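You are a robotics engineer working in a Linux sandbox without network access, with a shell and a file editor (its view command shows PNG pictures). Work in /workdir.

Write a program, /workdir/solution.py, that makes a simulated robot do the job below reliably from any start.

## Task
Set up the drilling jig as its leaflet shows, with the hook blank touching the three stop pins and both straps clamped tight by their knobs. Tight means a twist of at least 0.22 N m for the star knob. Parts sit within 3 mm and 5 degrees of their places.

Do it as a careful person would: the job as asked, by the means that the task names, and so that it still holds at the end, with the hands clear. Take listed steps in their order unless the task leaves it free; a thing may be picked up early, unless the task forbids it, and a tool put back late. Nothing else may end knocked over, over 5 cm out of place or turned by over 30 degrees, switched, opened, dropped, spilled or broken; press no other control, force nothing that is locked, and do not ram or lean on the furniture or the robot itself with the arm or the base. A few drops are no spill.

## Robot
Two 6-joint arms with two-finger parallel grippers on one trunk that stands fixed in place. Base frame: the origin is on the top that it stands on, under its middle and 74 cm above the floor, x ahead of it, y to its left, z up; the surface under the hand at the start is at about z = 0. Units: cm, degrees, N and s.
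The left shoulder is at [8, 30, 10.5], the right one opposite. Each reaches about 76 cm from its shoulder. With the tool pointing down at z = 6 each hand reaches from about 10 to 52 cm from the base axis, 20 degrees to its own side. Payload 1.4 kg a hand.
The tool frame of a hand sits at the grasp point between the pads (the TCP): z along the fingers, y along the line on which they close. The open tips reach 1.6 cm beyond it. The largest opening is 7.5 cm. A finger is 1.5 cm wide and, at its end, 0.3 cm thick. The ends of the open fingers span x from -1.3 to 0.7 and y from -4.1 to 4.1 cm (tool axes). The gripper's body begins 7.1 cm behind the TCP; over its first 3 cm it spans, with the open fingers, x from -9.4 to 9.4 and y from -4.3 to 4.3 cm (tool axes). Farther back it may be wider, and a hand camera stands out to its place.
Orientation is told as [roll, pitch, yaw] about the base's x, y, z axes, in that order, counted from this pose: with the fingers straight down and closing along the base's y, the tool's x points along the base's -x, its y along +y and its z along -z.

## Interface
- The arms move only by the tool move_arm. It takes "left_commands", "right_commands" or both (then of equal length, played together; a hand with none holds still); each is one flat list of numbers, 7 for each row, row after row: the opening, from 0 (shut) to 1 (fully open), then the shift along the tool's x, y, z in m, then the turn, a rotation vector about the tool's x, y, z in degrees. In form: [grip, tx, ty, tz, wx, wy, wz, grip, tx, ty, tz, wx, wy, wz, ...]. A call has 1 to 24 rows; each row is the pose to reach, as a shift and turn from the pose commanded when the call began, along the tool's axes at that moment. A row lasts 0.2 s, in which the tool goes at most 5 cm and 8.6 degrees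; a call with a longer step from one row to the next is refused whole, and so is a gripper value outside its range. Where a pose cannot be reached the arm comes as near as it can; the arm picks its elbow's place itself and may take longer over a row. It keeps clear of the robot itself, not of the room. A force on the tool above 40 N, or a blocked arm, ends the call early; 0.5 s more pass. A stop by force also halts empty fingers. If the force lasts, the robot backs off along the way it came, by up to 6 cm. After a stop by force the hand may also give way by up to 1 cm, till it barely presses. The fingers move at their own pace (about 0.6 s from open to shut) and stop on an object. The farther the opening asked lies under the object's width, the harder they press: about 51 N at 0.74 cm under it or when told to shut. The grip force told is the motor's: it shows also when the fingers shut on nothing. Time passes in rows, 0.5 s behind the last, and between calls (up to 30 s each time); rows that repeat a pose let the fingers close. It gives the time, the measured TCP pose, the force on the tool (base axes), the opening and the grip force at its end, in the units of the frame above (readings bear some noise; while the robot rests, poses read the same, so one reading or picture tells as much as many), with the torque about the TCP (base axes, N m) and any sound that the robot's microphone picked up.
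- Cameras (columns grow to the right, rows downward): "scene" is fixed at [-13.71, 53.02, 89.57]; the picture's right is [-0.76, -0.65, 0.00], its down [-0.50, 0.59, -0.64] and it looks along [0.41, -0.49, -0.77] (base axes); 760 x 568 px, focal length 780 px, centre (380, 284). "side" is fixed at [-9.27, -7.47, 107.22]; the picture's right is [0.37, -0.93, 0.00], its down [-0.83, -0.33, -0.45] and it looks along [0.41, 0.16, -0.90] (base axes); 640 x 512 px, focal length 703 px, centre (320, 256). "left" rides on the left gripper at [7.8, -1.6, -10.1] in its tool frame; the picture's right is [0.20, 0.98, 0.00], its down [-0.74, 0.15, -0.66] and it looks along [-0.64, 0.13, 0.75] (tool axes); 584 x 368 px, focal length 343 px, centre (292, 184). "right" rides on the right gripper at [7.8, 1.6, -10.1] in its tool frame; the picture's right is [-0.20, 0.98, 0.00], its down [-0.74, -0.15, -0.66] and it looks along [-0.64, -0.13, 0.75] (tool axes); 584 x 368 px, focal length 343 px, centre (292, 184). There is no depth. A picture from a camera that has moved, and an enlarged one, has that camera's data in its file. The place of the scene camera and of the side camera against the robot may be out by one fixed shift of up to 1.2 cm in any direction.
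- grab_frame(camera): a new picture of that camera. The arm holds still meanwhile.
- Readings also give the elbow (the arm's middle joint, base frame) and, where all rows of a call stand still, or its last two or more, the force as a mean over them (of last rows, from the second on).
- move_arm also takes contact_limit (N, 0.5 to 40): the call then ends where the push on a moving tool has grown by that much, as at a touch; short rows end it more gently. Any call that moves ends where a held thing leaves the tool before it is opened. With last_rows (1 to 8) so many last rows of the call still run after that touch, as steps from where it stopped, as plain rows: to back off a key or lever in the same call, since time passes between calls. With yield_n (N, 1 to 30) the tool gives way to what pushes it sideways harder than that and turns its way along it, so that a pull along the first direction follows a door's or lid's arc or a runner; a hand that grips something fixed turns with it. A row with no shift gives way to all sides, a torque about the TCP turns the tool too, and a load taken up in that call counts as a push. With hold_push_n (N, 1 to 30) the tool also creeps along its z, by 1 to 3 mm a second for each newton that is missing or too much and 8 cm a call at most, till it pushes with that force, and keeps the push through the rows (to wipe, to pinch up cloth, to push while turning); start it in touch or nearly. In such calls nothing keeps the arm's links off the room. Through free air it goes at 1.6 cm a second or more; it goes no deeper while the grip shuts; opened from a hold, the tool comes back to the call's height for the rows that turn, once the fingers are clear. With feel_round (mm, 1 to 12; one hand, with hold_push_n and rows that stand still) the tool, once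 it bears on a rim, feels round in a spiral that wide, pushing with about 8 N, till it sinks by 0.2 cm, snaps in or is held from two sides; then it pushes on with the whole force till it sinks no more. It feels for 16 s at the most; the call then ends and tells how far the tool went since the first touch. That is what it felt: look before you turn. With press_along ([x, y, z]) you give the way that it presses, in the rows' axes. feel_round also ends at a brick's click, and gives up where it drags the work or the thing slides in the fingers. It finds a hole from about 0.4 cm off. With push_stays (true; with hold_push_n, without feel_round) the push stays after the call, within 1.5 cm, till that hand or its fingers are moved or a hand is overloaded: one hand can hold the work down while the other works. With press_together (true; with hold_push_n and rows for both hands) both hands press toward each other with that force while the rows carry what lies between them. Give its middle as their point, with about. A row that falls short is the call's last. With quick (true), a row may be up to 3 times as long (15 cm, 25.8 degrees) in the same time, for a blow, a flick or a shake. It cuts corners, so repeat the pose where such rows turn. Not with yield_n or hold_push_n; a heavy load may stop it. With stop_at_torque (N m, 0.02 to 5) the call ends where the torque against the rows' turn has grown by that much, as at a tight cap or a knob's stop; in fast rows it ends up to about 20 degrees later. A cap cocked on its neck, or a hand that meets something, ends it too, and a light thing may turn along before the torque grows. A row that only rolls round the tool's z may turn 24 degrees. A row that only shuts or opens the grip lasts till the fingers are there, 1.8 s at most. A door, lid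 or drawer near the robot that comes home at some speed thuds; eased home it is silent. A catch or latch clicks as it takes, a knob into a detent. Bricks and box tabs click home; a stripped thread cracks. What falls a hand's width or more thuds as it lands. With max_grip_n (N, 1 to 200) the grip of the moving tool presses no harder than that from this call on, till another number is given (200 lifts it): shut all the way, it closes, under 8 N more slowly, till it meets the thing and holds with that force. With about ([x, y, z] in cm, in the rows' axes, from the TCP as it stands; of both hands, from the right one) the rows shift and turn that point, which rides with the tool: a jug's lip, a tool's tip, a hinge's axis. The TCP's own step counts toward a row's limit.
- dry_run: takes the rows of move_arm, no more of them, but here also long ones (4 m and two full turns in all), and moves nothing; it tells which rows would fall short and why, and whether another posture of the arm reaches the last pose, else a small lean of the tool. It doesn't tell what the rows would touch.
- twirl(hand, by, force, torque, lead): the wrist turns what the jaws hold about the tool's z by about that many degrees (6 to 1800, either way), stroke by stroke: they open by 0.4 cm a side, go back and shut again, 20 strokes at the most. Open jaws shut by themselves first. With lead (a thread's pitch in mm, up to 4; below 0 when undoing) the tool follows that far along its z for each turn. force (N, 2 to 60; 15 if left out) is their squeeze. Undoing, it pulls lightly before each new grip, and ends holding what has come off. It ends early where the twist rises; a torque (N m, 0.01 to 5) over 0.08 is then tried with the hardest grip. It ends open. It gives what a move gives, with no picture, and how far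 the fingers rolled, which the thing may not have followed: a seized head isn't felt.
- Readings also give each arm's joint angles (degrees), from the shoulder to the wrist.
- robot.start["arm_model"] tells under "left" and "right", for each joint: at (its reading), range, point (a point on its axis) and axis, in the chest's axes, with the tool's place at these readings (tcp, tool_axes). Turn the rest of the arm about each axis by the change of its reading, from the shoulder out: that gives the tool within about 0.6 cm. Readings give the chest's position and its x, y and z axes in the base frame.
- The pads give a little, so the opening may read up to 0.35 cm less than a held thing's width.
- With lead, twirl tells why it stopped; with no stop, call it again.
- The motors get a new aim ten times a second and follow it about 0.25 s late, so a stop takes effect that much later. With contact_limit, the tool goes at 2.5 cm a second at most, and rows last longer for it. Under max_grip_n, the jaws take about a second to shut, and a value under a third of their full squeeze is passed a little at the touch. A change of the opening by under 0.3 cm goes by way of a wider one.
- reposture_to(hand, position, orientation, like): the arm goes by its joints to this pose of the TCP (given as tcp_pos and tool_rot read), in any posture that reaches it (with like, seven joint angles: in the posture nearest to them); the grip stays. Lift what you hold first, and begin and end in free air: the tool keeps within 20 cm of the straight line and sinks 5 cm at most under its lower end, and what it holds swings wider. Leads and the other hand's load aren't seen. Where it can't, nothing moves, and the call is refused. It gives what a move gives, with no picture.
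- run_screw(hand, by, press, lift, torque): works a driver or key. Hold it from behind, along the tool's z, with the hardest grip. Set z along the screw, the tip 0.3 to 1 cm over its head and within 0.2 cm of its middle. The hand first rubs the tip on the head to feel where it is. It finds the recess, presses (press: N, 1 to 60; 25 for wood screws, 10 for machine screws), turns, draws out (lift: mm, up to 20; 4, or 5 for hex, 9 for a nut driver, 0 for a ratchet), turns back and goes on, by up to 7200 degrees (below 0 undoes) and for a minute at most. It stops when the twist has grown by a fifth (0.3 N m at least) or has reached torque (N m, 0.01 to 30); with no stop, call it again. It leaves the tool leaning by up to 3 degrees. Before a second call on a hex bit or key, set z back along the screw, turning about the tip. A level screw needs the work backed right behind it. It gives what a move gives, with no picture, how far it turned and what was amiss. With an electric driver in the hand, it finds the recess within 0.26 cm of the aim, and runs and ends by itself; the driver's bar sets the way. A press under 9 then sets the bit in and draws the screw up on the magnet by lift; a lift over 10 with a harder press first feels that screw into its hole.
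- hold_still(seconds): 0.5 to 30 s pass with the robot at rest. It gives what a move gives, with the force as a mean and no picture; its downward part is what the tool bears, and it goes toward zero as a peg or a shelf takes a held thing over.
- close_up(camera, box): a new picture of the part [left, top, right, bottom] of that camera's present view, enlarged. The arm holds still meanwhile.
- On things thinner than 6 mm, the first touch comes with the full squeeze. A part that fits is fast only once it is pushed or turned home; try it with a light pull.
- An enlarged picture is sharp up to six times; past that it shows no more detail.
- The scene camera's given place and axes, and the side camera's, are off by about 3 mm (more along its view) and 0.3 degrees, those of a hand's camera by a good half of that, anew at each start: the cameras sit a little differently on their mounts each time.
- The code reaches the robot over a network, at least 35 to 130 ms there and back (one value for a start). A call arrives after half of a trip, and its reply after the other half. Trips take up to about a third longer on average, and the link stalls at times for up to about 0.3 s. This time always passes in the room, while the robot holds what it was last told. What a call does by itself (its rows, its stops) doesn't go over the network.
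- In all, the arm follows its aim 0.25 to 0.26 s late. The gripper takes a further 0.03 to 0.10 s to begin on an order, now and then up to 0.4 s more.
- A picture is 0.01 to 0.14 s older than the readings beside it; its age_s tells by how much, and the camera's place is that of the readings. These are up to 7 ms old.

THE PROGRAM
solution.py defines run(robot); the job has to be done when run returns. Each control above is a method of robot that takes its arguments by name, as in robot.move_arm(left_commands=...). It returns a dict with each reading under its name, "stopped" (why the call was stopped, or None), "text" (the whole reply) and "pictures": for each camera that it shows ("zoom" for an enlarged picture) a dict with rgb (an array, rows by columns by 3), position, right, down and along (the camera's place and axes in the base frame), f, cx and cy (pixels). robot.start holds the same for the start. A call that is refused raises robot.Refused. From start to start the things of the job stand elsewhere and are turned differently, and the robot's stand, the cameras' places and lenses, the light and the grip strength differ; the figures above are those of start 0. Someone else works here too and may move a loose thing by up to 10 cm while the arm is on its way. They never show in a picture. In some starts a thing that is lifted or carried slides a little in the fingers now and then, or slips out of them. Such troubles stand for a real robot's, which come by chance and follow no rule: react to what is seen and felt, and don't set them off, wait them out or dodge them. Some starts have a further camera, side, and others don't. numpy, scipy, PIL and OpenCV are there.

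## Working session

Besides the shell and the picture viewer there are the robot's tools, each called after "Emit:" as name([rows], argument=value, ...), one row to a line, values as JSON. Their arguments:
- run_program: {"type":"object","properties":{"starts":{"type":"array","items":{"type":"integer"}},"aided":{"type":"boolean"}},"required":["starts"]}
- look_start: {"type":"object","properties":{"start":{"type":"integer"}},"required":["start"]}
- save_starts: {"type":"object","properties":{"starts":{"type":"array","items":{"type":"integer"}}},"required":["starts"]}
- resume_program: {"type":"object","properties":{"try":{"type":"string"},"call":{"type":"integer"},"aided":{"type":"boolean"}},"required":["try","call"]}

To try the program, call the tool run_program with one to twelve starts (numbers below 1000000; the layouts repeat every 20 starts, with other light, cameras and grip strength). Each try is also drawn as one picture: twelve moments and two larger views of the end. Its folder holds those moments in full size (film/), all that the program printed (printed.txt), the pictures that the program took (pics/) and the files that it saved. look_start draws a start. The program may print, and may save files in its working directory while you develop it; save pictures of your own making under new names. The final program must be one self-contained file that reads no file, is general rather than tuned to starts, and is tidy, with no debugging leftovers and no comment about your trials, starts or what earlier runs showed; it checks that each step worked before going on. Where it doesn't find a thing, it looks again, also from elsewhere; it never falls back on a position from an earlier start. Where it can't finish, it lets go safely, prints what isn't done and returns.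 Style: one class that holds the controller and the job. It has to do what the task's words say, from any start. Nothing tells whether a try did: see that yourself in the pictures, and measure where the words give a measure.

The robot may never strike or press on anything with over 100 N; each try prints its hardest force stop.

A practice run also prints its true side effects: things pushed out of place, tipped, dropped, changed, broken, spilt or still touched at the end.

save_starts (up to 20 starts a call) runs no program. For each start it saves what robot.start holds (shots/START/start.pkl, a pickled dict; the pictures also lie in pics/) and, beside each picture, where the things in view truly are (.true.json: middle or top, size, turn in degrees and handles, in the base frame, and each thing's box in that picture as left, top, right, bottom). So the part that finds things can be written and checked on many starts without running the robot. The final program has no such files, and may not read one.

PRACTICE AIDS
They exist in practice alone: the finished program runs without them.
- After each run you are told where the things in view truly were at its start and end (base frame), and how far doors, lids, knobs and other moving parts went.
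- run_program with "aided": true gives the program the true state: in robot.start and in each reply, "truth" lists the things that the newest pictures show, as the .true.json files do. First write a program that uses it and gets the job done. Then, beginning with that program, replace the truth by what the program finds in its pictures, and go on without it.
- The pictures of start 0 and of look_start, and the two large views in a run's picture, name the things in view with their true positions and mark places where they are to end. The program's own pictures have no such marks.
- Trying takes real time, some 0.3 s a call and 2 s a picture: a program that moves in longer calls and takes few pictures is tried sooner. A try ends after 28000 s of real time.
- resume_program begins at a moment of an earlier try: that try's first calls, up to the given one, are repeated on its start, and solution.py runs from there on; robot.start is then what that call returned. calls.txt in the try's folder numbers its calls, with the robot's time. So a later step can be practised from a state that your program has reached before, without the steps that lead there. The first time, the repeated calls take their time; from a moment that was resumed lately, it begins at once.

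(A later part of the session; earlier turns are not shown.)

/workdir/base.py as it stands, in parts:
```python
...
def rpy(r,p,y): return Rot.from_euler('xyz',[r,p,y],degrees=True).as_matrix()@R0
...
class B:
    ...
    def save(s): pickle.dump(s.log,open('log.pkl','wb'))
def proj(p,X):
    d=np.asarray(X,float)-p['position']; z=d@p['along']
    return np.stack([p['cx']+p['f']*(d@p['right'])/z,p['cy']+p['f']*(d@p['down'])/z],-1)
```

Emit:
run_program(starts=[0], aided=true)

```text
start 0: the program ran to its end; ended at 81 s after 102 calls; force stops 0; side effects: none; picture: runs/004_start0/film.png
truly, at the start (base frame, cm): stop pin middle [26.0, 22.5, 3.5], turned -90.0 degrees; stop pin middle [26.0, 28.0, 3.5], turned -90.0 degrees; stop pin middle [26.0, 33.5, 3.5], turned -90.0 degrees; hook blank middle [34.5, 30.5, 2.2], turned -87.0 degrees; drilling template middle [44.5, 30.5, 2.5], turned -90.0 degrees; small drill bush middle [43.7, -13.4, 2.2], turned -9.0 degrees; large drill bush middle [17.8, 5.2, 1.0], turned -83.0 degrees; heel block middle [46.7, -20.4, 2.5], turned -56.0 degrees; clamp strap middle [31.8, -19.5, 2.7], turned 0.0 degrees; heel block middle [49.7, -30.7, 2.5], turned -140.0 degrees; clamp strap middle [38.6, -19.5, 2.7], turned 0.0 degrees; star knob middle [28.5, -31.5, 3.3], turned -90.0 degrees; star knob middle [37.5, -31.5, 3.3], turned -90.0 degrees; jig plate middle [34.7, 4.0, 4.4], turned -90.0 degrees; drilling jig project board middle [47.0, 4.0, 1.4], turned -90.0 degrees; drilling jig leaflet middle [63.2, 4.0, 14.5], turned -90.0 degrees
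truly, at the end (base frame, cm): stop pin middle [26.0, 22.5, 3.5], turned -90.0 degrees; stop pin middle [26.0, 28.0, 3.5], turned -90.0 degrees; stop pin middle [26.0, 33.5, 3.5], turned -90.0 degrees; hook blank middle [34.5, 30.5, 2.2], turned -87.0 degrees; drilling template middle [44.5, 30.5, 2.5], turned -90.0 degrees; small drill bush middle [43.7, -13.4, 2.2], turned -9.0 degrees; large drill bush middle [17.8, 5.2, 1.0], turned -83.0 degrees; heel block middle [46.7, -20.4, 2.5], turned -56.0 degrees; clamp strap middle [31.8, -19.5, 2.7], turned 0.0 degrees; heel block middle [49.7, -30.7, 2.5], turned -140.0 degrees; clamp strap middle [38.6, -19.5, 2.7], turned 0.0 degrees; star knob middle [28.5, -31.5, 3.3], turned -90.0 degrees; star knob middle [37.5, -31.5, 3.3], turned -90.0 degrees; jig plate middle [34.7, 4.0, 4.4], turned -90.0 degrees; drilling jig project board middle [47.0, 4.0, 1.4], turned -90.0 degrees; drilling jig leaflet middle [63.2, 4.0, 14.5], turned -90.0 degrees
 [0.0, -0.8, -39.4] F [-1.5, 1.9, -0.8] [0.01, 0.01, 0.07] w 7.49 None t 28.2 []
left -> [33.88, 10.78, 11.12] [0.0, -0.2, -40.6] F [-4.5, 3.4, -2.3] [-0.02, -0.05, 0.04] w 7.49 None t 29.6 []
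left -> [34.14, 10.87, 10.72] [0.7, 0.5, 29.6] F [3.1, -2.7, 0.6] [-0.01, 0.07, -0.03] w 7.49 None t 32.8 []
left -> [37.85, 11.12, 11.41] [-0.3, -0.5, 0.3] F [-6.3, 3.3, -2.4] [-0.03, 0.02, 0.07] w 7.49 None t 34.5 []
left -> [34.2, 11.08, 10.57] [-0.8, 0.4, -99.6] F [3.9, -3.6, 1.8] [0.03, 0.01, 0.07] w 7.49 None t 38.7 []
left -> [18.23, 9.16, 10.19] [0.0, -0.2, -70.6] F [2.6, -3.2, 1.5] [0.07, 0.0, -0.04] w 7.49 None t 40.8 []
left -> [18.0, 8.93, 4.82] [0.5, -9.9, -69.9] F [1.8, -4.7, 0.5] [0.11, -0.06, 0.04] w 7.49 None t 42.2 []
left -> [17.7, 12.08, 12.2] [-0.4, -0.6, -69.6] F [-2.0, 2.3, -2.5] [-0.03, 0.01, 0.07] w 7.49 None t 43.8 []
left -> [25.31, 49.62, 13.99] [0.1, -0.3, 44.5] F [-3.8, -3.6, -3.6] [0.02, -0.07, -0.08] w 7.49 None t 48.5 []
right -> [28.36, -31.55, 11.78] [-0.3, -0.3, -0.6] F [4.1, -1.2, 1.5] [0.05, 0.01, 0.03] w 7.51 None t 50.5 []
right -> [24.86, -31.52, 7.07] [-0.4, -14.9, -0.3] F [4.0, -0.1, 1.3] [-0.06, 0.07, -0.04] w 7.51 None t 51.9 []
right -> [30.92, -20.56, 8.88] [-0.1, -1.0, 0.3] F [-2.2, -1.8, -0.1] [-0.04, -0.03, 0.02] w 7.51 None t 54.0 []
right -> [32.14, -21.55, 7.97] [0.7, 0.0, 79.3] F [1.2, 0.2, -0.8] [-0.04, 0.03, -0.05] w 7.51 None t 57.6 []
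right -> [44.8, -21.48, 9.47] [0.1, -0.6, 31.5] F [-10.1, -1.5, -3.7] [0.04, 0.01, 0.02] w 7.51 None t 60.2 []
right -> [41.08, -15.12, 6.29] [0.5, 1.0, 29.6] F [4.1, 2.0, 0.3] [-0.01, 0.01, 0.04] w 7.51 None t 61.8 []
right -> [36.13, -14.8, 12.11] [0.0, -0.7, 29.8] F [5.0, 2.5, 2.2] [0.06, 0.02, -0.01] w 7.51 None t 63.4 []
right -> [27.92, -0.35, 12.34] [-0.4, -0.1, 40.0] F [-3.8, -6.8, -2.9] [0.07, 0.0, 0.03] w 7.51 None t 65.6 []
right -> [31.95, -2.75, 10.62] [-0.7, 0.5, 0.5] F [3.7, 4.9, 1.1] [-0.04, -0.01, 0.07] w 7.51 None t 67.7 []
right -> [33.18, -3.14, 10.84] [-0.1, 0.0, 89.0] F [-0.4, -1.2, -0.8] [0.07, 0.02, -0.04] w 7.51 None t 71.5 []
right -> [24.99, -19.81, 10.17] [0.2, -0.1, 1.0] F [1.1, 1.9, -0.9] [0.03, -0.01, -0.02] w 7.51 None t 75.2 []
right -> [24.89, -19.85, 10.15] [0.3, -0.3, 0.9] F [1.2, 1.7, 1.4] [0.01, 0.0, 0.01] w 3.82 None t 77.1 []
right -> [24.89, -19.87, 10.14] [0.3, -0.3, 0.9] F [-0.8, 0.8, -0.1] [0.02, 0.01, 0.04] w 1.5 None t 79.0 []
right -> [24.88, -19.84, 10.14] [0.3, -0.3, 0.8] F [0.2, 0.9, -0.7] [0.04, -0.01, 0.04] w 0.0 None t 80.7 []
```

```bash
cd /workdir; d=$(ls -d runs/* | tail -1); cat $d/printed.txt | cut -c1-150; cat > mont.py <<'EOF'
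import pickle,sys
from PIL import Image, ImageDraw
def pics(d):
    L=pickle.load(open(d+'/log.pkl','rb')); out=[]
    for e in L:
        if e[0] in('grab','zoom'):
            p=list(e[4]['pictures'].values())[0]; out.append((e[1],e[0],e[2],p,e[3],e[4].get('truth')))
    return out
def mont(ims,cols,fn,labels=None):
    w=max(i.shape[1] for i in ims); h=max(i.shape[0] for i in ims)
    W=Image.new('RGB',(w*cols,h*((len(ims)+cols-1)//cols))); D=ImageDraw.Draw(W)
    for i,im in enumerate(ims):
        W.paste(Image.fromarray(im),((i%cols)*w,(i//cols)*h))
        if labels: D.text(((i%cols)*w+3,(i//cols)*h+3),str(labels[i]),fill=(255,255,0))
    W.save(fn)
EOF
python3 -c "
from mont import *
P=pics('$d')
print([(i,p[0],p[2]) for i,p in enumerate(P)])
Z=[i for i,p in enumerate(P) if p[0] in('left','right') and p[1]=='zoom']
mont([P[i][3]['rgb'] for i in Z],3,'tmp/a.png',Z)
"
```

```text
left -> [24.79, 49.68, 13.85] [0.0, 0.2, 45.3] F [-1.8, -2.3, -2.8] [0.08, 0.01, 0.03] w 7.49 None t 2.8 []
right -> [25.5, -48.04, 13.77] [-0.2, 3.7, -41.2] F [0.1, 2.5, -0.6] [0.06, 0.08, 0.0] w 7.51 stopped in row 13 (right hand): the arm was blocked; the
left -> [42.05, 29.8, 12.13] [-0.2, -0.5, 0.3] F [-6.9, -0.5, -3.3] [-0.03, -0.02, -0.05] w 7.49 None t 11.9 []
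left -> [43.96, 33.13, 9.59] [-0.9, 0.3, -80.2] F [7.4, -1.3, 0.8] [0.03, 0.04, 0.04] w 7.49 None t 15.8 []
left -> [28.19, 28.13, 12.14] [0.0, -0.4, -0.4] F [2.7, -0.1, -0.1] [0.0, -0.02, -0.08] w 7.49 None t 19.4 []
left -> [21.81, 27.85, 9.43] [-0.5, -14.8, 0.0] F [0.5, 1.6, 1.6] [-0.06, 0.05, -0.06] w 7.49 None t 20.8 []
left -> [21.73, 28.08, 11.48] [0.8, -0.1, 0.5] F [-2.5, 0.2, -2.8] [0.04, -0.02, 0.02] w 7.49 None t 22.2 []
left -> [28.26, 7.95, 12.19] [-0.2, -0.3, 0.0] F [-3.7, 4.1, -2.7] [-0.03, -0.07, -0.07] w 7.49 None t 24.7 []
left -> [26.25, 7.99, 6.77] [0.4, 0.5, -0.1] F [3.0, -0.9, 1.1] [0.05, 0.0, -0.04] w 7.49 None t 26.0 []
left -> [28.59, 8.23, 11.2] [0.0, -0.8, -39.4] F [-1.5, 1.9, -0.8] [0.01, 0.01, 0.07] w 7.49 None t 28.2 []
left -> [33.88, 10.78, 11.12] [0.0, -0.2, -40.6] F [-4.5, 3.4, -2.3] [-0.02, -0.05, 0.04] w 7.49 None t 29.6 []
left -> [34.14, 10.87, 10.72] [0.7, 0.5, 29.6] F [3.1, -2.7, 0.6] [-0.01, 0.07, -0.03] w 7.49 None t 32.8 []
left -> [37.85, 11.12, 11.41] [-0.3, -0.5, 0.3] F [-6.3, 3.3, -2.4] [-0.03, 0.02, 0.07] w 7.49 None t 34.5 []
left -> [34.2, 11.08, 10.57] [-0.8, 0.4, -99.6] F [3.9, -3.6, 1.8] [0.03, 0.01, 0.07] w 7.49 None t 38.7 []
left -> [18.23, 9.16, 10.19] [0.0, -0.2, -70.6] F [2.6, -3.2, 1.5] [0.07, 0.0, -0.04] w 7.49 None t 40.8 []
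left -> [18.0, 8.93, 4.82] [0.5, -9.9, -69.9] F [1.8, -4.7, 0.5] [0.11, -0.06, 0.04] w 7.49 None t 42.2 []
left -> [17.7, 12.08, 12.2] [-0.4, -0.6, -69.6] F [-2.0, 2.3, -2.5] [-0.03, 0.01, 0.07] w 7.49 None t 43.8 []
left -> [25.31, 49.62, 13.99] [0.1, -0.3, 44.5] F [-3.8, -3.6, -3.6] [0.02, -0.07, -0.08] w 7.49 None t 48.5 []
right -> [28.36, -31.55, 11.78] [-0.3, -0.3, -0.6] F [4.1, -1.2, 1.5] [0.05, 0.01, 0.03] w 7.51 None t 50.5 []
right -> [24.86, -31.52, 7.07] [-0.4, -14.9, -0.3] F [4.0, -0.1, 1.3] [-0.06, 0.07, -0.04] w 7.51 None t 51.9 []
right -> [30.92, -20.56, 8.88] [-0.1, -1.0, 0.3] F [-2.2, -1.8, -0.1] [-0.04, -0.03, 0.02] w 7.51 None t 54.0 []
right -> [32.14, -21.55, 7.97] [0.7, 0.0, 79.3] F [1.2, 0.2, -0.8] [-0.04, 0.03, -0.05] w 7.51 None t 57.6 []
right -> [44.8, -21.48, 9.47] [0.1, -0.6, 31.5] F [-10.1, -1.5, -3.7] [0.04, 0.01, 0.02] w 7.51 None t 60.2 []
right -> [41.08, -15.12, 6.29] [0.5, 1.0, 29.6] F [4.1, 2.0, 0.3] [-0.01, 0.01, 0.04] w 7.51 None t 61.8 []
right -> [36.13, -14.8, 12.11] [0.0, -0.7, 29.8] F [5.0, 2.5, 2.2] [0.06, 0.02, -0.01] w 7.51 None t 63.4 []
right -> [27.92, -0.35, 12.34] [-0.4, -0.1, 40.0] F [-3.8, -6.8, -2.9] [0.07, 0.0, 0.03] w 7.51 None t 65.6 []
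right -> [31.95, -2.75, 10.62] [-0.7, 0.5, 0.5] F [3.7, 4.9, 1.1] [-0.04, -0.01, 0.07] w 7.51 None t 67.7 []
right -> [33.18, -3.14, 10.84] [-0.1, 0.0, 89.0] F [-0.4, -1.2, -0.8] [0.07, 0.02, -0.04] w 7.51 None t 71.5 []
right -> [24.99, -19.81, 10.17] [0.2, -0.1, 1.0] F [1.1, 1.9, -0.9] [0.03, -0.01, -0.02] w 7.51 None t 75.2 []
right -> [24.89, -19.85, 10.15] [0.3, -0.3, 0.9] F [1.2, 1.7, 1.4] [0.01, 0.0, 0.01] w 3.82 None t 77.1 []
right -> [24.89, -19.87, 10.14] [0.3, -0.3, 0.9] F [-0.8, 0.8, -0.1] [0.02, 0.01, 0.04] w 1.5 None t 79.0 []
right -> [24.88, -19.84, 10.14] [0.3, -0.3, 0.8] F [0.2, 0.9, -0.7] [0.04, -0.01, 0.04] w 0.0 None t 80.7 []
[(0, 'scene', ''), (1, 'scene', 'plate'), (2, 'scene', 'p1'), (3, 'scene', 'p2'), (4, 'scene', 'p3'), (5, 'scene', 'p4'), (6, 'scene', 'tmpl'), (7, 'scene', 'pins'), (8, 'scene', 'straps'), (9, 'scene', 'knobs'), (10, 'scene', 'blocks'), (11, 'scene', 'hold'), (12, 'scene', 'lb'), (13, 'side', ''), (14, 'side', 'plate'), (15, 'side', 'p1'), (16, 'side', 'p2'), (17, 'side', 'p3'), (18, 'side', 'p4'), (19, 'side', 'tmpl'), (20, 'side', 'pins'), (21, 'side', 'straps'), (22, 'side', 'knobs'), (23, 'side', 'blocks'), (24, 'side', 'hold'), (25, 'side', 'lb'), (26, 'left', ''), (27, 'left', 'tmpl'), (28, 'left', ''), (29, 'left', 'tmpl'), (30, 'left', ''), (31, 'left', ''), (32, 'left', 'pin'), (33, 'left', ''), (34, 'left', ''), (35, 'left', ''), (36, 'left', 'hole'), (37, 'left', ''), (38, 'left', ''), (39, 'left', 'stud'), (40, 'left', ''), (41, 'left', ''), (42, 'left', 'peg'), (43, 'left', ''), (44, 'left', ''), (45, 'left', ''), (46, 'left', 'lb'), (47, 'left', ''), (48, 'right', ''), (49, 'right', ''), (50, 'right', 'knob'), (51, 'right', ''), (52, 'right', 'strap'), (53, 'right', ''), (54, 'right', 'strap'), (55, 'right', ''),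 (56, 'right', 'block'), (57, 'right', ''), (58, 'right', 'sb'), (59, 'right', ''), (60, 'right', ''), (61, 'right', ''), (62, 'right', ''), (63, 'right', ''), (64, 'right', ''), (65, 'right', ''), (66, 'right', ''), (67, 'right', ''), (68, 'right', ''), (69, 'right', '')]
```

View /workdir/tmp/a.png

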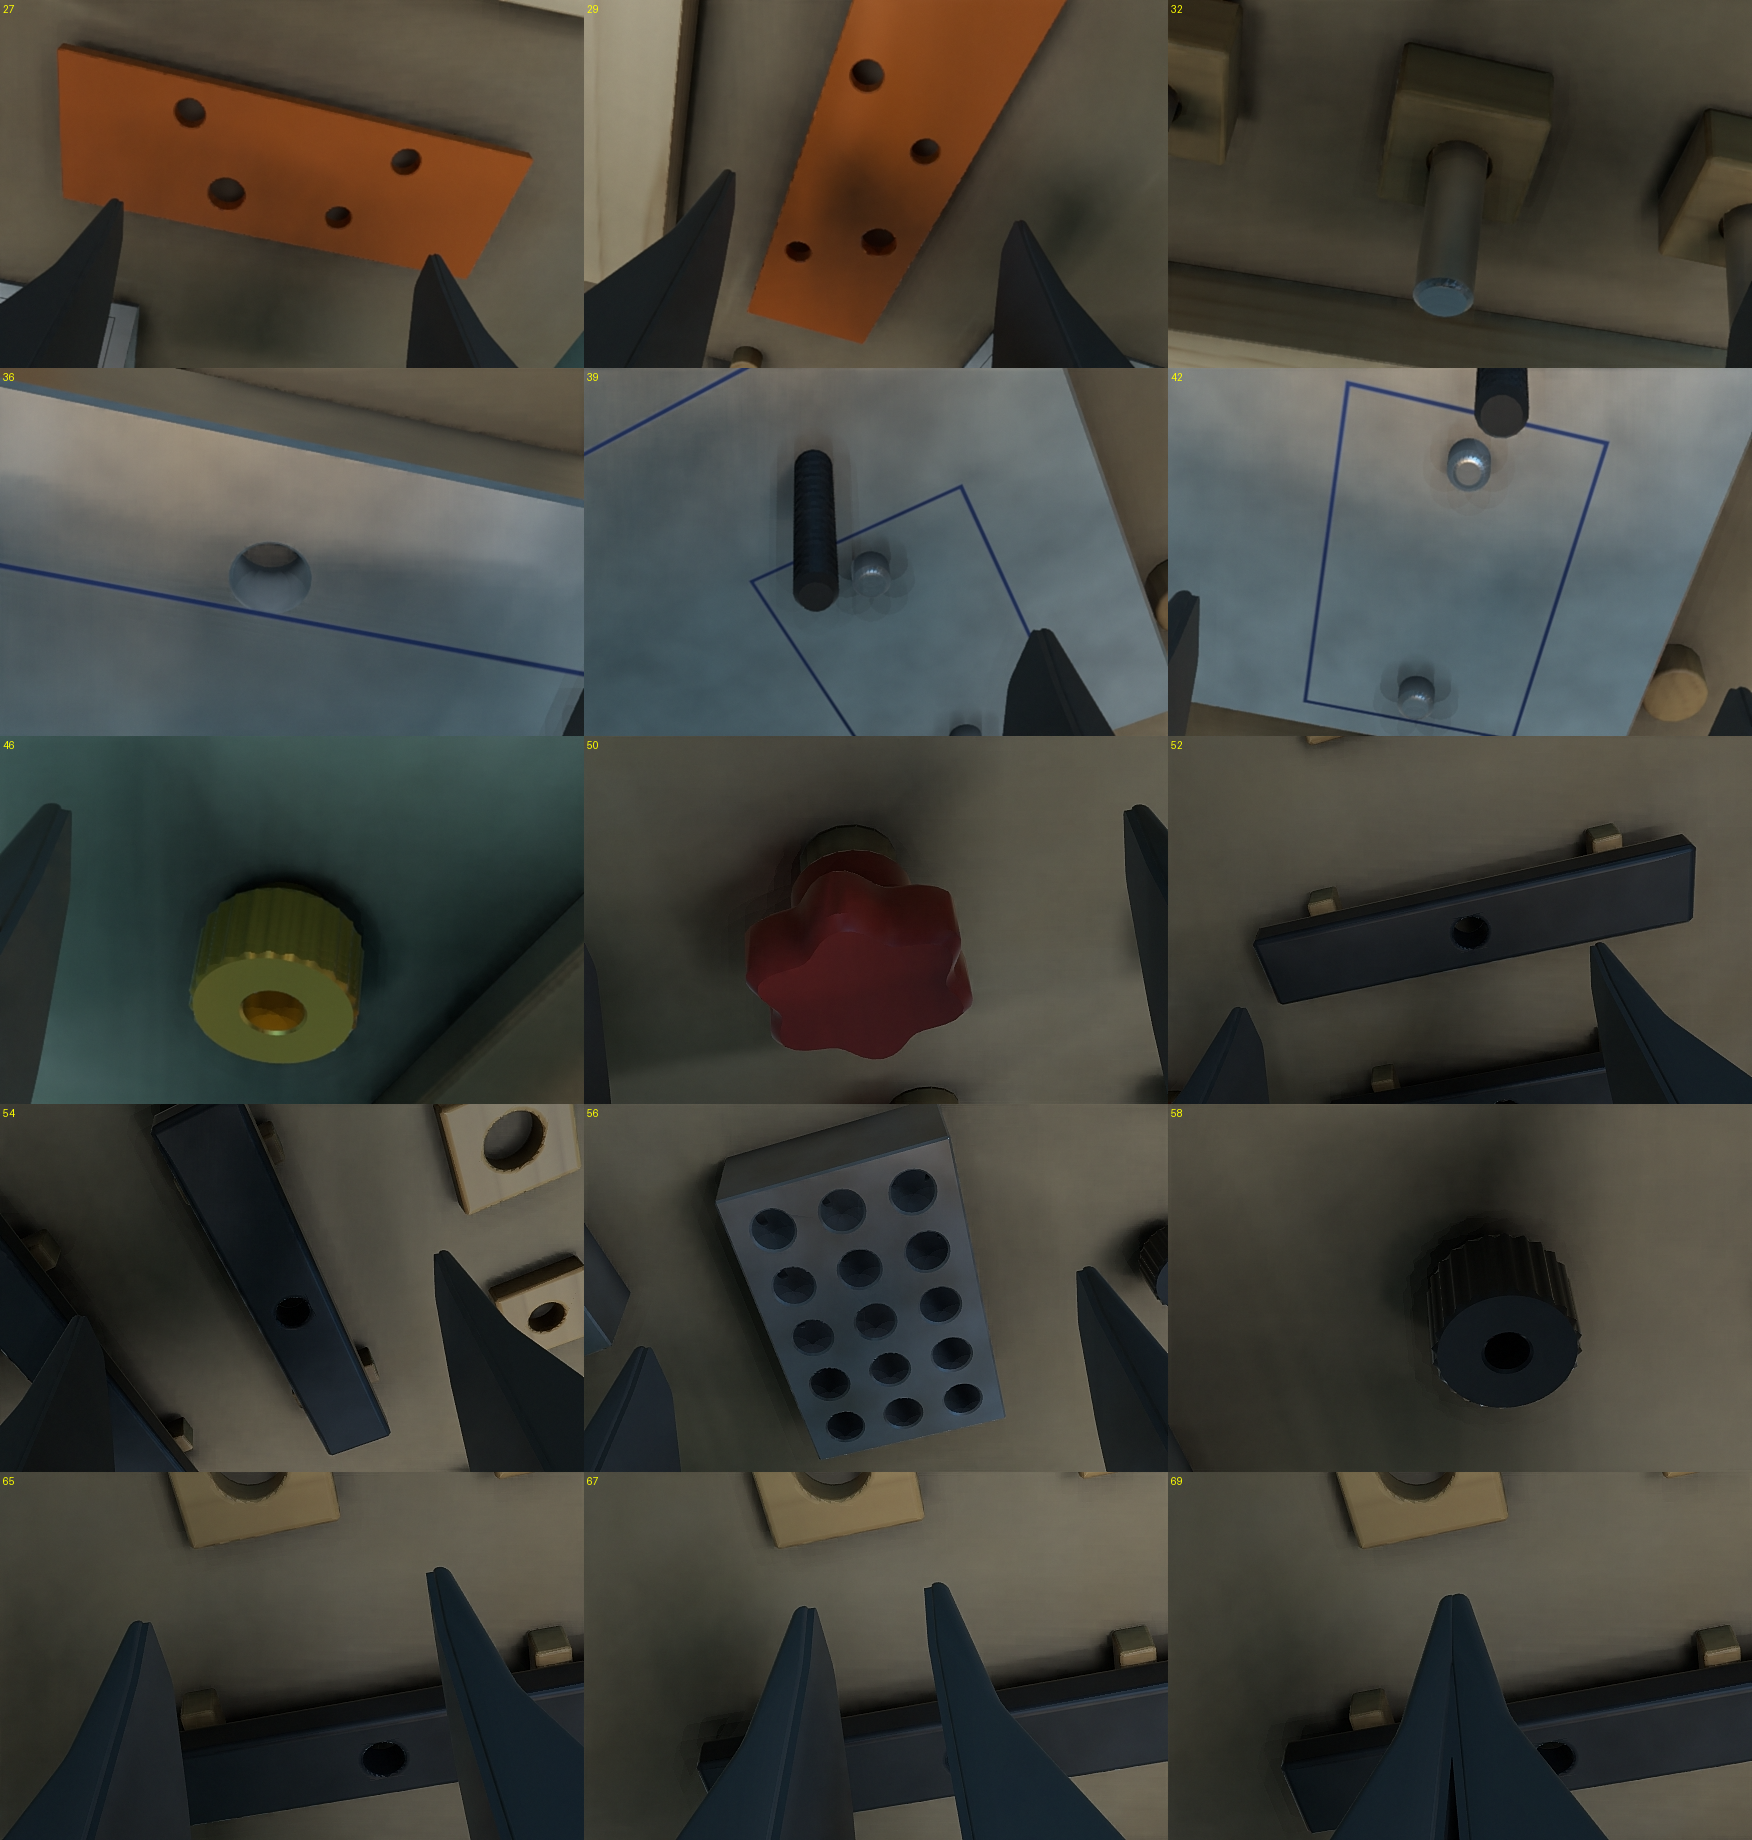

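```bash
cd /workdir; python3 -c "
from mont import *
P=pics('runs/004_start0')
Z=[0,13,2,4,8,9]
mont([P[i][3]['rgb'] for i in Z],3,'tmp/a.png',Z)
L=pickle.load(open('runs/004_start0/log.pkl','rb'))
print(L[1][4]['text'])
"; tail -5 runs/004_start0/printed.txt | cut -c1-200
```

```text
t: 6.1
left_tcp_pos: [24.82, 49.72, 14.0]
left_tool_rot: [0.1, 0.1, 45.2]
left_wrist_force: [0.3, 0.1, -0.5]
left_wrist_torque: [0.01, 0.0, 0.02]
left_grip_width: 7.49
left_finger_force: 0.1
left_joint angles: [-46.1, 9.8, 0.0, 90.5, 79.7, 90.1, -0.9]
left_elbow: [10.58, 34.55, 36.36]
right_tcp_pos: [25.5, -48.04, 13.77]
right_tool_rot: [-0.2, 3.7, -41.2]
right_wrist_force: [0.1, 2.5, -0.6]
right_wrist_torque: [0.06, 0.08, 0.0]
right_grip_width: 7.51
right_finger_force: 0.2
right_joint angles: [-42.4, 11.5, 0.0, 89.7, 82.4, 90.2, -1.2]
right_elbow: [11.52, -34.95, 36.39]
right joints allow a turn about the tool's z of: [120.0, -120.0]
the right forearm leant on something, up to 27 N
chest position: [0.0, 0.02, 10.51]
chest axes: [[1.0, -0.0001, 0.0], [0.0001, 1.0, 0.0], [0.0, 0.0, 1.0]]
stops so far: 1
stopped in row 13 (right hand): the arm was blocked; the commanded pose is now the measured one
right -> [33.18, -3.14, 10.84] [-0.1, 0.0, 89.0] F [-0.4, -1.2, -0.8] [0.07, 0.02, -0.04] w 7.51 None t 71.5 []
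right -> [24.99, -19.81, 10.17] [0.2, -0.1, 1.0] F [1.1, 1.9, -0.9] [0.03, -0.01, -0.02] w 7.51 None t 75.2 []
right -> [24.89, -19.85, 10.15] [0.3, -0.3, 0.9] F [1.2, 1.7, 1.4] [0.01, 0.0, 0.01] w 3.82 None t 77.1 []
right -> [24.89, -19.87, 10.14] [0.3, -0.3, 0.9] F [-0.8, 0.8, -0.1] [0.02, 0.01, 0.04] w 1.5 None t 79.0 []
right -> [24.88, -19.84, 10.14] [0.3, -0.3, 0.8] F [0.2, 0.9, -0.7] [0.04, -0.01, 0.04] w 0.0 None t 80.7 []
```

View /workdir/tmp/a.png

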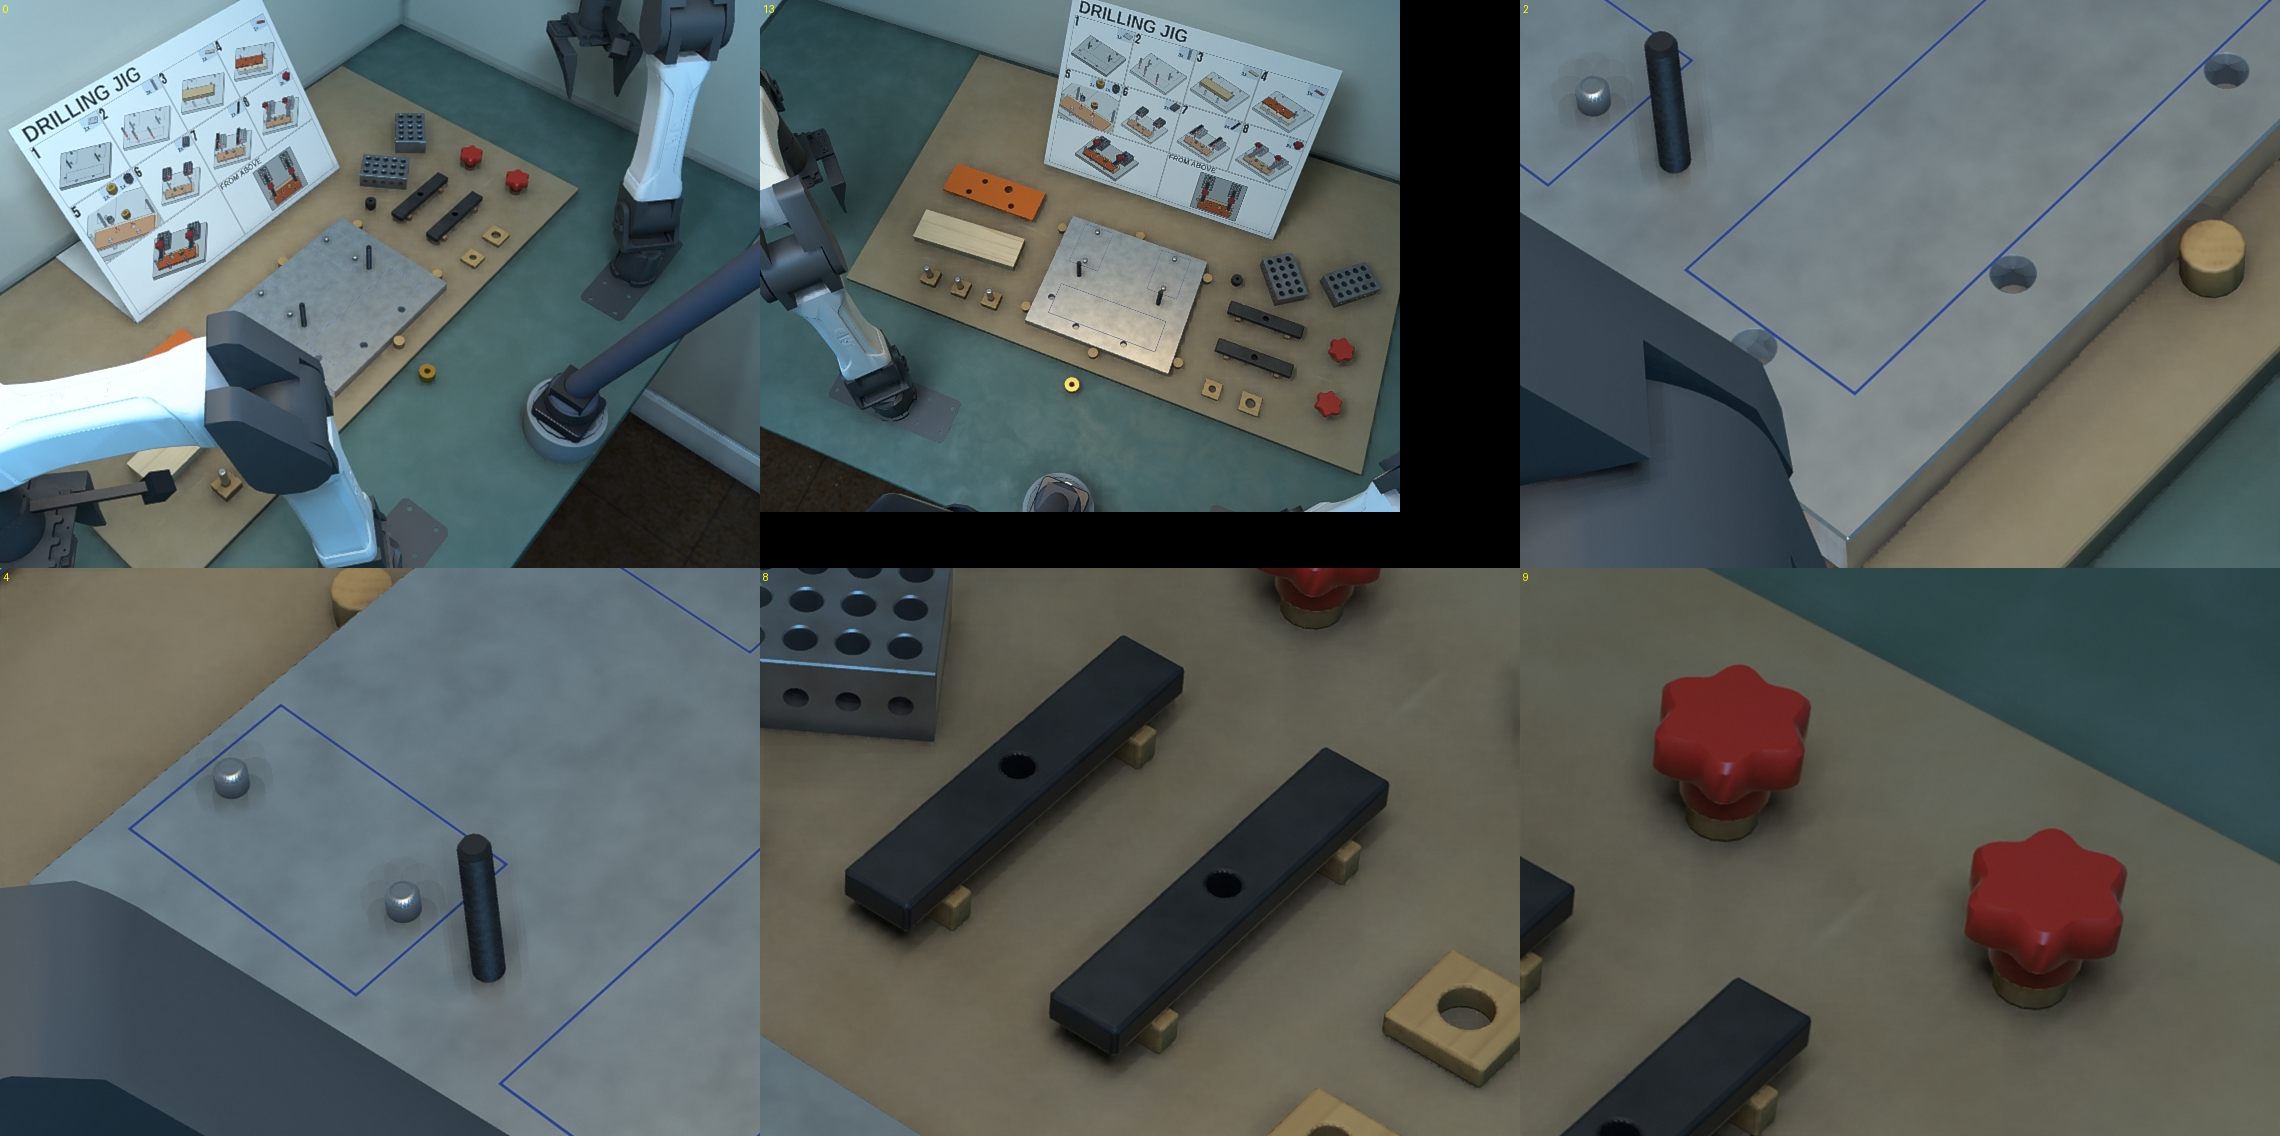

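```bash
cd /workdir; cat >> mont.py <<'EOF'
import numpy as np, cv2
from base import *
def ray(p,u,v): 
    d=p['along']+p['right']*(u-p['cx'])/p['f']+p['down']*(v-p['cy'])/p['f']; return d/np.linalg.norm(d)
def onz(p,u,v,z):
    d=ray(p,u,v); return p['position']+d*(z-p['position'][2])/d[2]
def rect(p,x0,x1,y0,y1,z,s=40,grid=True,gain=1.3):
    ys=y1-(np.arange(int((y1-y0)*s))+.5)/s; xs=x1-(np.arange(int((x1-x0)*s))+.5)/s
    Y,X=np.meshgrid(ys,xs); uv=proj(p,np.stack([X,Y,np.full_like(X,z)],-1)).astype(np.float32)-0.5
    im=cv2.remap(p['rgb'],uv[...,0],uv[...,1],cv2.INTER_CUBIC); im=np.clip(im*gain,0,255).astype(np.uint8)
    if grid:
        for x in range(int(np.ceil(x0)),int(x1)+1):
            for y in range(int(np.ceil(y0)),int(y1)+1): cv2.circle(im,(int((y1-y)*s),int((x1-x)*s)),1,(0,255,0),-1)
            cv2.putText(im,str(x),(0,int((x1-x)*s)+4),0,0.4,(255,255,0))
        for y in range(int(np.ceil(y0)),int(y1)+1): cv2.putText(im,str(y),(int((y1-y)*s)-6,12),0,0.4,(255,255,0))
    return im
EOF
python3 -c "
from mont import *
P=pics('runs/004_start0')
p=P[0][3]
print('table corner',onz(p,402,25,0),'wall',onz(p,600,125,0),onz(p,760,205,0),onz(p,0,290,0),'table edge',onz(p,640,392,0),onz(p,520,565,0))
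print('board',onz(p,341,68,1.2),onz(p,577,189,1.2),'leaflet',onz(p,339,167,1.2),onz(p,137,322,1.2),onz(p,55,258,1.2))
print('pole',onz(p,566,420,0),onz(p,523,420,0))
def tri(a,b):
    A=np.zeros((3,3));c=np.zeros(3)
    for (p,u,v) in (a,b):
        d=ray(p,u,v);M=np.eye(3)-np.outer(d,d);A+=M;c+=M@p['position']
    return np.linalg.solve(A,c)
q=P[13][3]
print('leaflet top R',tri((p,262,1),(q,582,71)),'bot R',tri((p,339,167),(q,515,239)),'bot L',tri((p,137,322),(q,285,163)))
a=rect(P[14][3],23,46.5,-10,18,2.7)
b=rect(P[19][3],40,49,20,41,2.8)
c=rect(P[21][3],29,42,-27,-12,3.2)
d=rect(P[20][3],22,31,19,37,2.7)
e=rect(P[24][3],20,29,-28,-10,2.2)
W=np.zeros((1100,2000,3),np.uint8); W[:a.shape[0],:a.shape[1]]=a; W[:b.shape[0],1130:1130+b.shape[1]]=b; W[370:370+d.shape[0],1130:1130+d.shape[1]]=d;W[735:735+e.shape[0],1130:1130+e.shape[1]]=e
Image.fromarray(W).save('tmp/a.png')
"
```

```text
table corner [ 74.89372807 -58.61891956   0.        ] wall [ 27.73786542 -56.79122782   0.        ] [ -2.36483552 -55.79988669   0.        ] [76.07318908 33.86450412  0.        ] table edge [ -4.59846471 -11.46201829   0.        ] [-5.27286744 18.20045473  0.        ]
board [ 73.33923578 -38.34263983   1.2       ] [ 21.76981191 -38.6135675    1.2       ] leaflet [ 54.95158815 -17.4708142    1.2       ] [54.99354596 24.90807546  1.2       ] [74.02197186 25.26006813  1.2       ]
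pole [ 0.69449906 -1.43295641  0.        ] [ 4.96213505e+00  2.17988376e+00 -1.42108547e-14]
leaflet top R [ 70.02418173 -17.68334111  26.19517576] bot R [ 55.36657492 -17.9510458    0.5862742 ] bot L [55.27289302 24.7408408   0.68862663]
```

View /workdir/tmp/a.png

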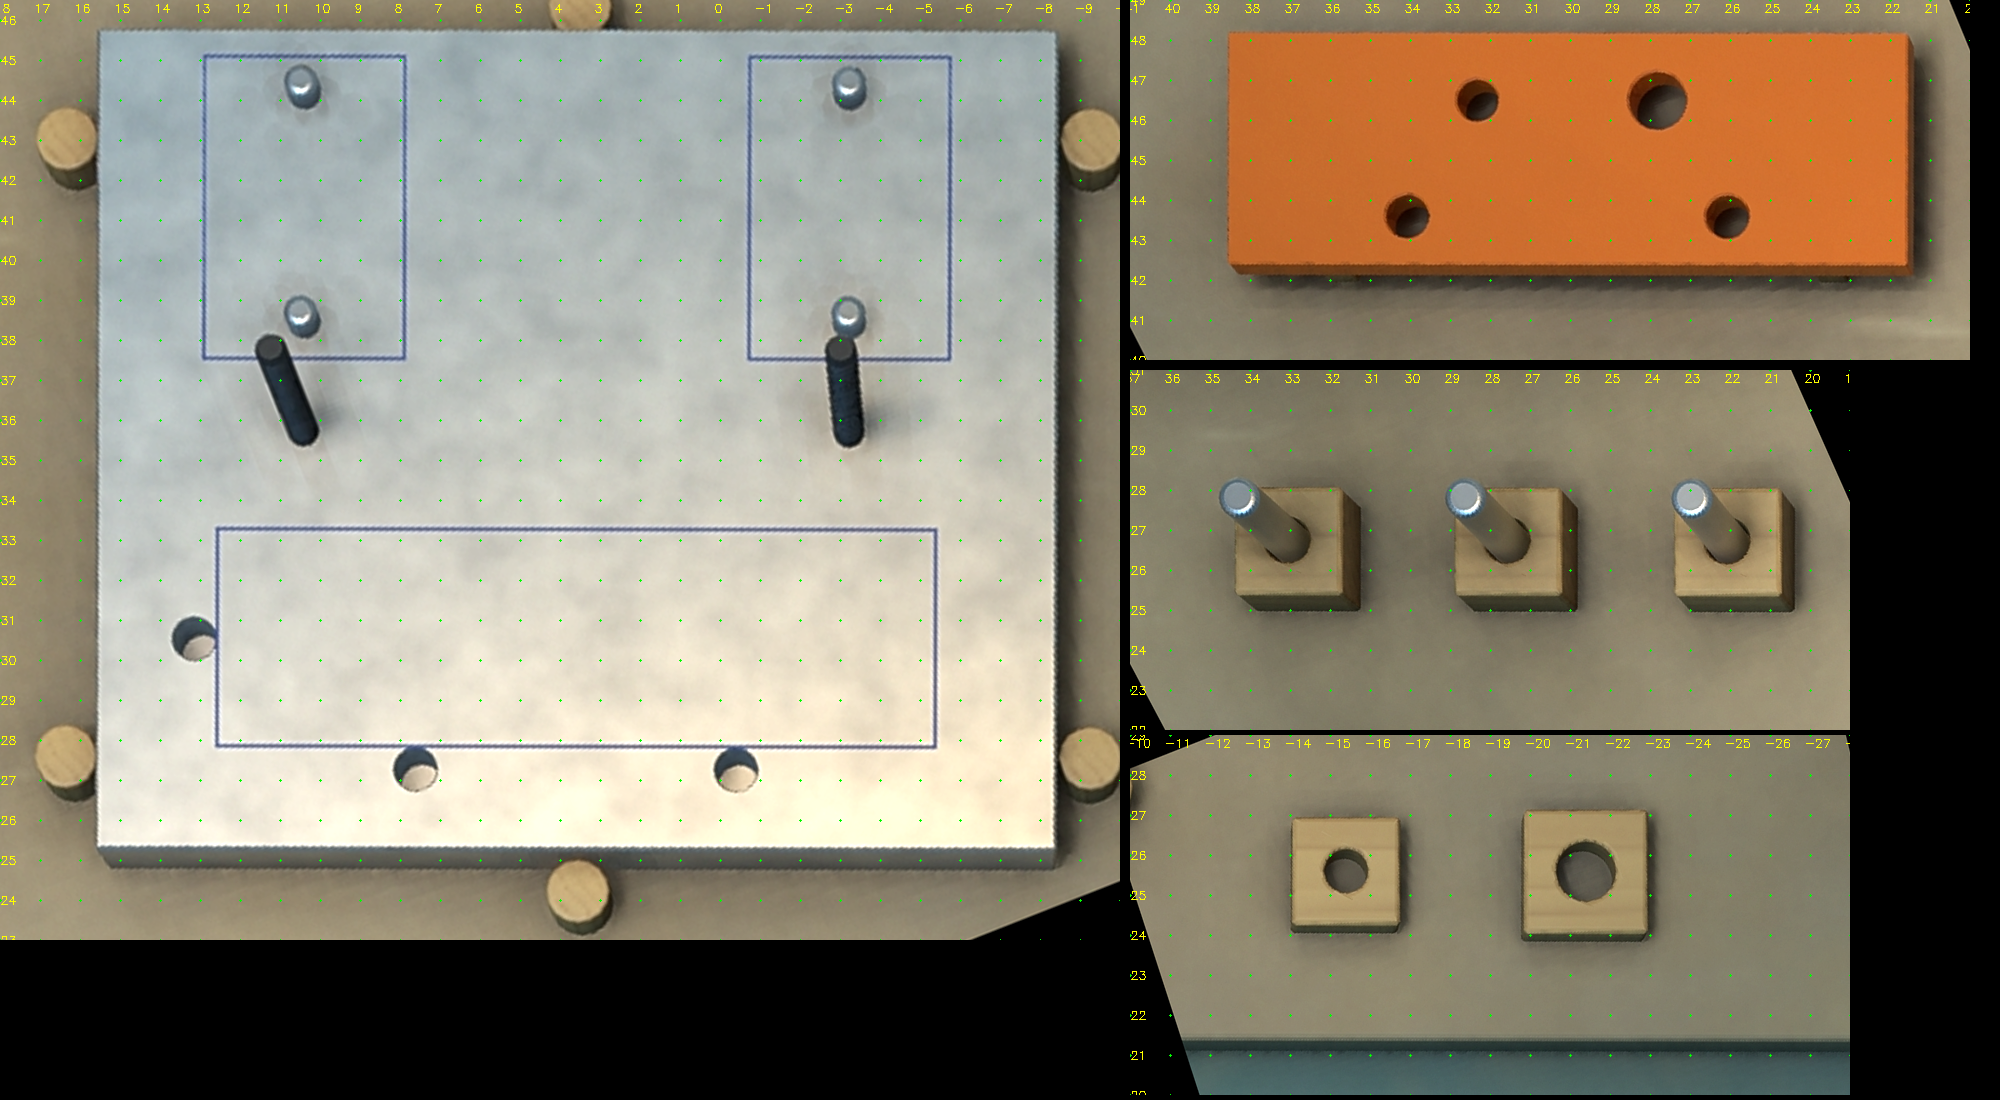

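```bash
cd /workdir; python3 -c "
from mont import *
P=pics('runs/004_start0')
g=lambda i:np.clip(255*(P[i][3]['rgb']/255.)**0.6,0,255).astype(np.uint8)
Z=[63,64,66,68]
ims=[cv2.resize(g(i),None,fx=1.7,fy=1.7,interpolation=cv2.INTER_CUBIC) for i in Z]
mont(ims,2,'tmp/a.png',Z)
for i in Z: print(P[i][4]['right_grip_width'])
p=P[63][3]; r=P[63][4]; R=rpy(*r['right_tool_rot']); print(R.T@(p['position']-r['right_tcp_pos']),[ (R.T@p[k]).round(4) for k in('right','down','along')])
for h in('left','right'):
  A=[]
  for q in P:
    if q[0]==h:
      p=q[3]; r=q[4]; R=rpy(*r[h+'_tool_rot']); A.append(np.r_[R.T@(p['position']-r[h+'_tcp_pos']),R.T@p['right'],R.T@p['down'],R.T@p['along']])
  print(h,np.median(A,0).round(4),np.std(A,0).round(4))
a=rect(P[21][3],29,42,-27,-12,3.2,gain=2); b=rect(P[22][3],25,42,-36,-28,4.5,gain=2); c=rect(P[23][3],41,56,-37,-15,3.74,gain=2)
W=np.zeros((700,1900,3),np.uint8); W[:a.shape[0],:a.shape[1]]=a; W[:b.shape[0],610:610+b.shape[1]]=b; W[:c.shape[0],950:950+c.shape[1]]=c
Image.fromarray(W).save('tmp/b.png')
"
```

```text
7.51
3.82
1.5
0.0
[  7.8276183    1.52240418 -10.09842449] [array([-2.051e-01,  9.787e-01, -3.000e-04]), array([-0.7387, -0.1549, -0.656 ]), array([-0.642 , -0.1343,  0.7549])]
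left [ 7.77950e+00 -1.64640e+00 -1.01205e+01  2.01900e-01  9.79400e-01
 -3.00000e-04 -7.38900e-01  1.52200e-01 -6.56400e-01 -6.42800e-01
  1.32900e-01  7.54400e-01] [0.0369 0.0228 0.0119 0.0007 0.0001 0.0009 0.0003 0.0008 0.0004 0.0004
 0.0007 0.0004]
right [ 7.84320e+00  1.51980e+00 -1.00818e+01 -2.03900e-01  9.79000e-01
 -9.00000e-04 -7.38900e-01 -1.54100e-01 -6.56000e-01 -6.42200e-01
 -1.33200e-01  7.54800e-01] [0.0267 0.0466 0.0132 0.0015 0.0003 0.001  0.0005 0.001  0.0005 0.0007
 0.0015 0.0004]
```

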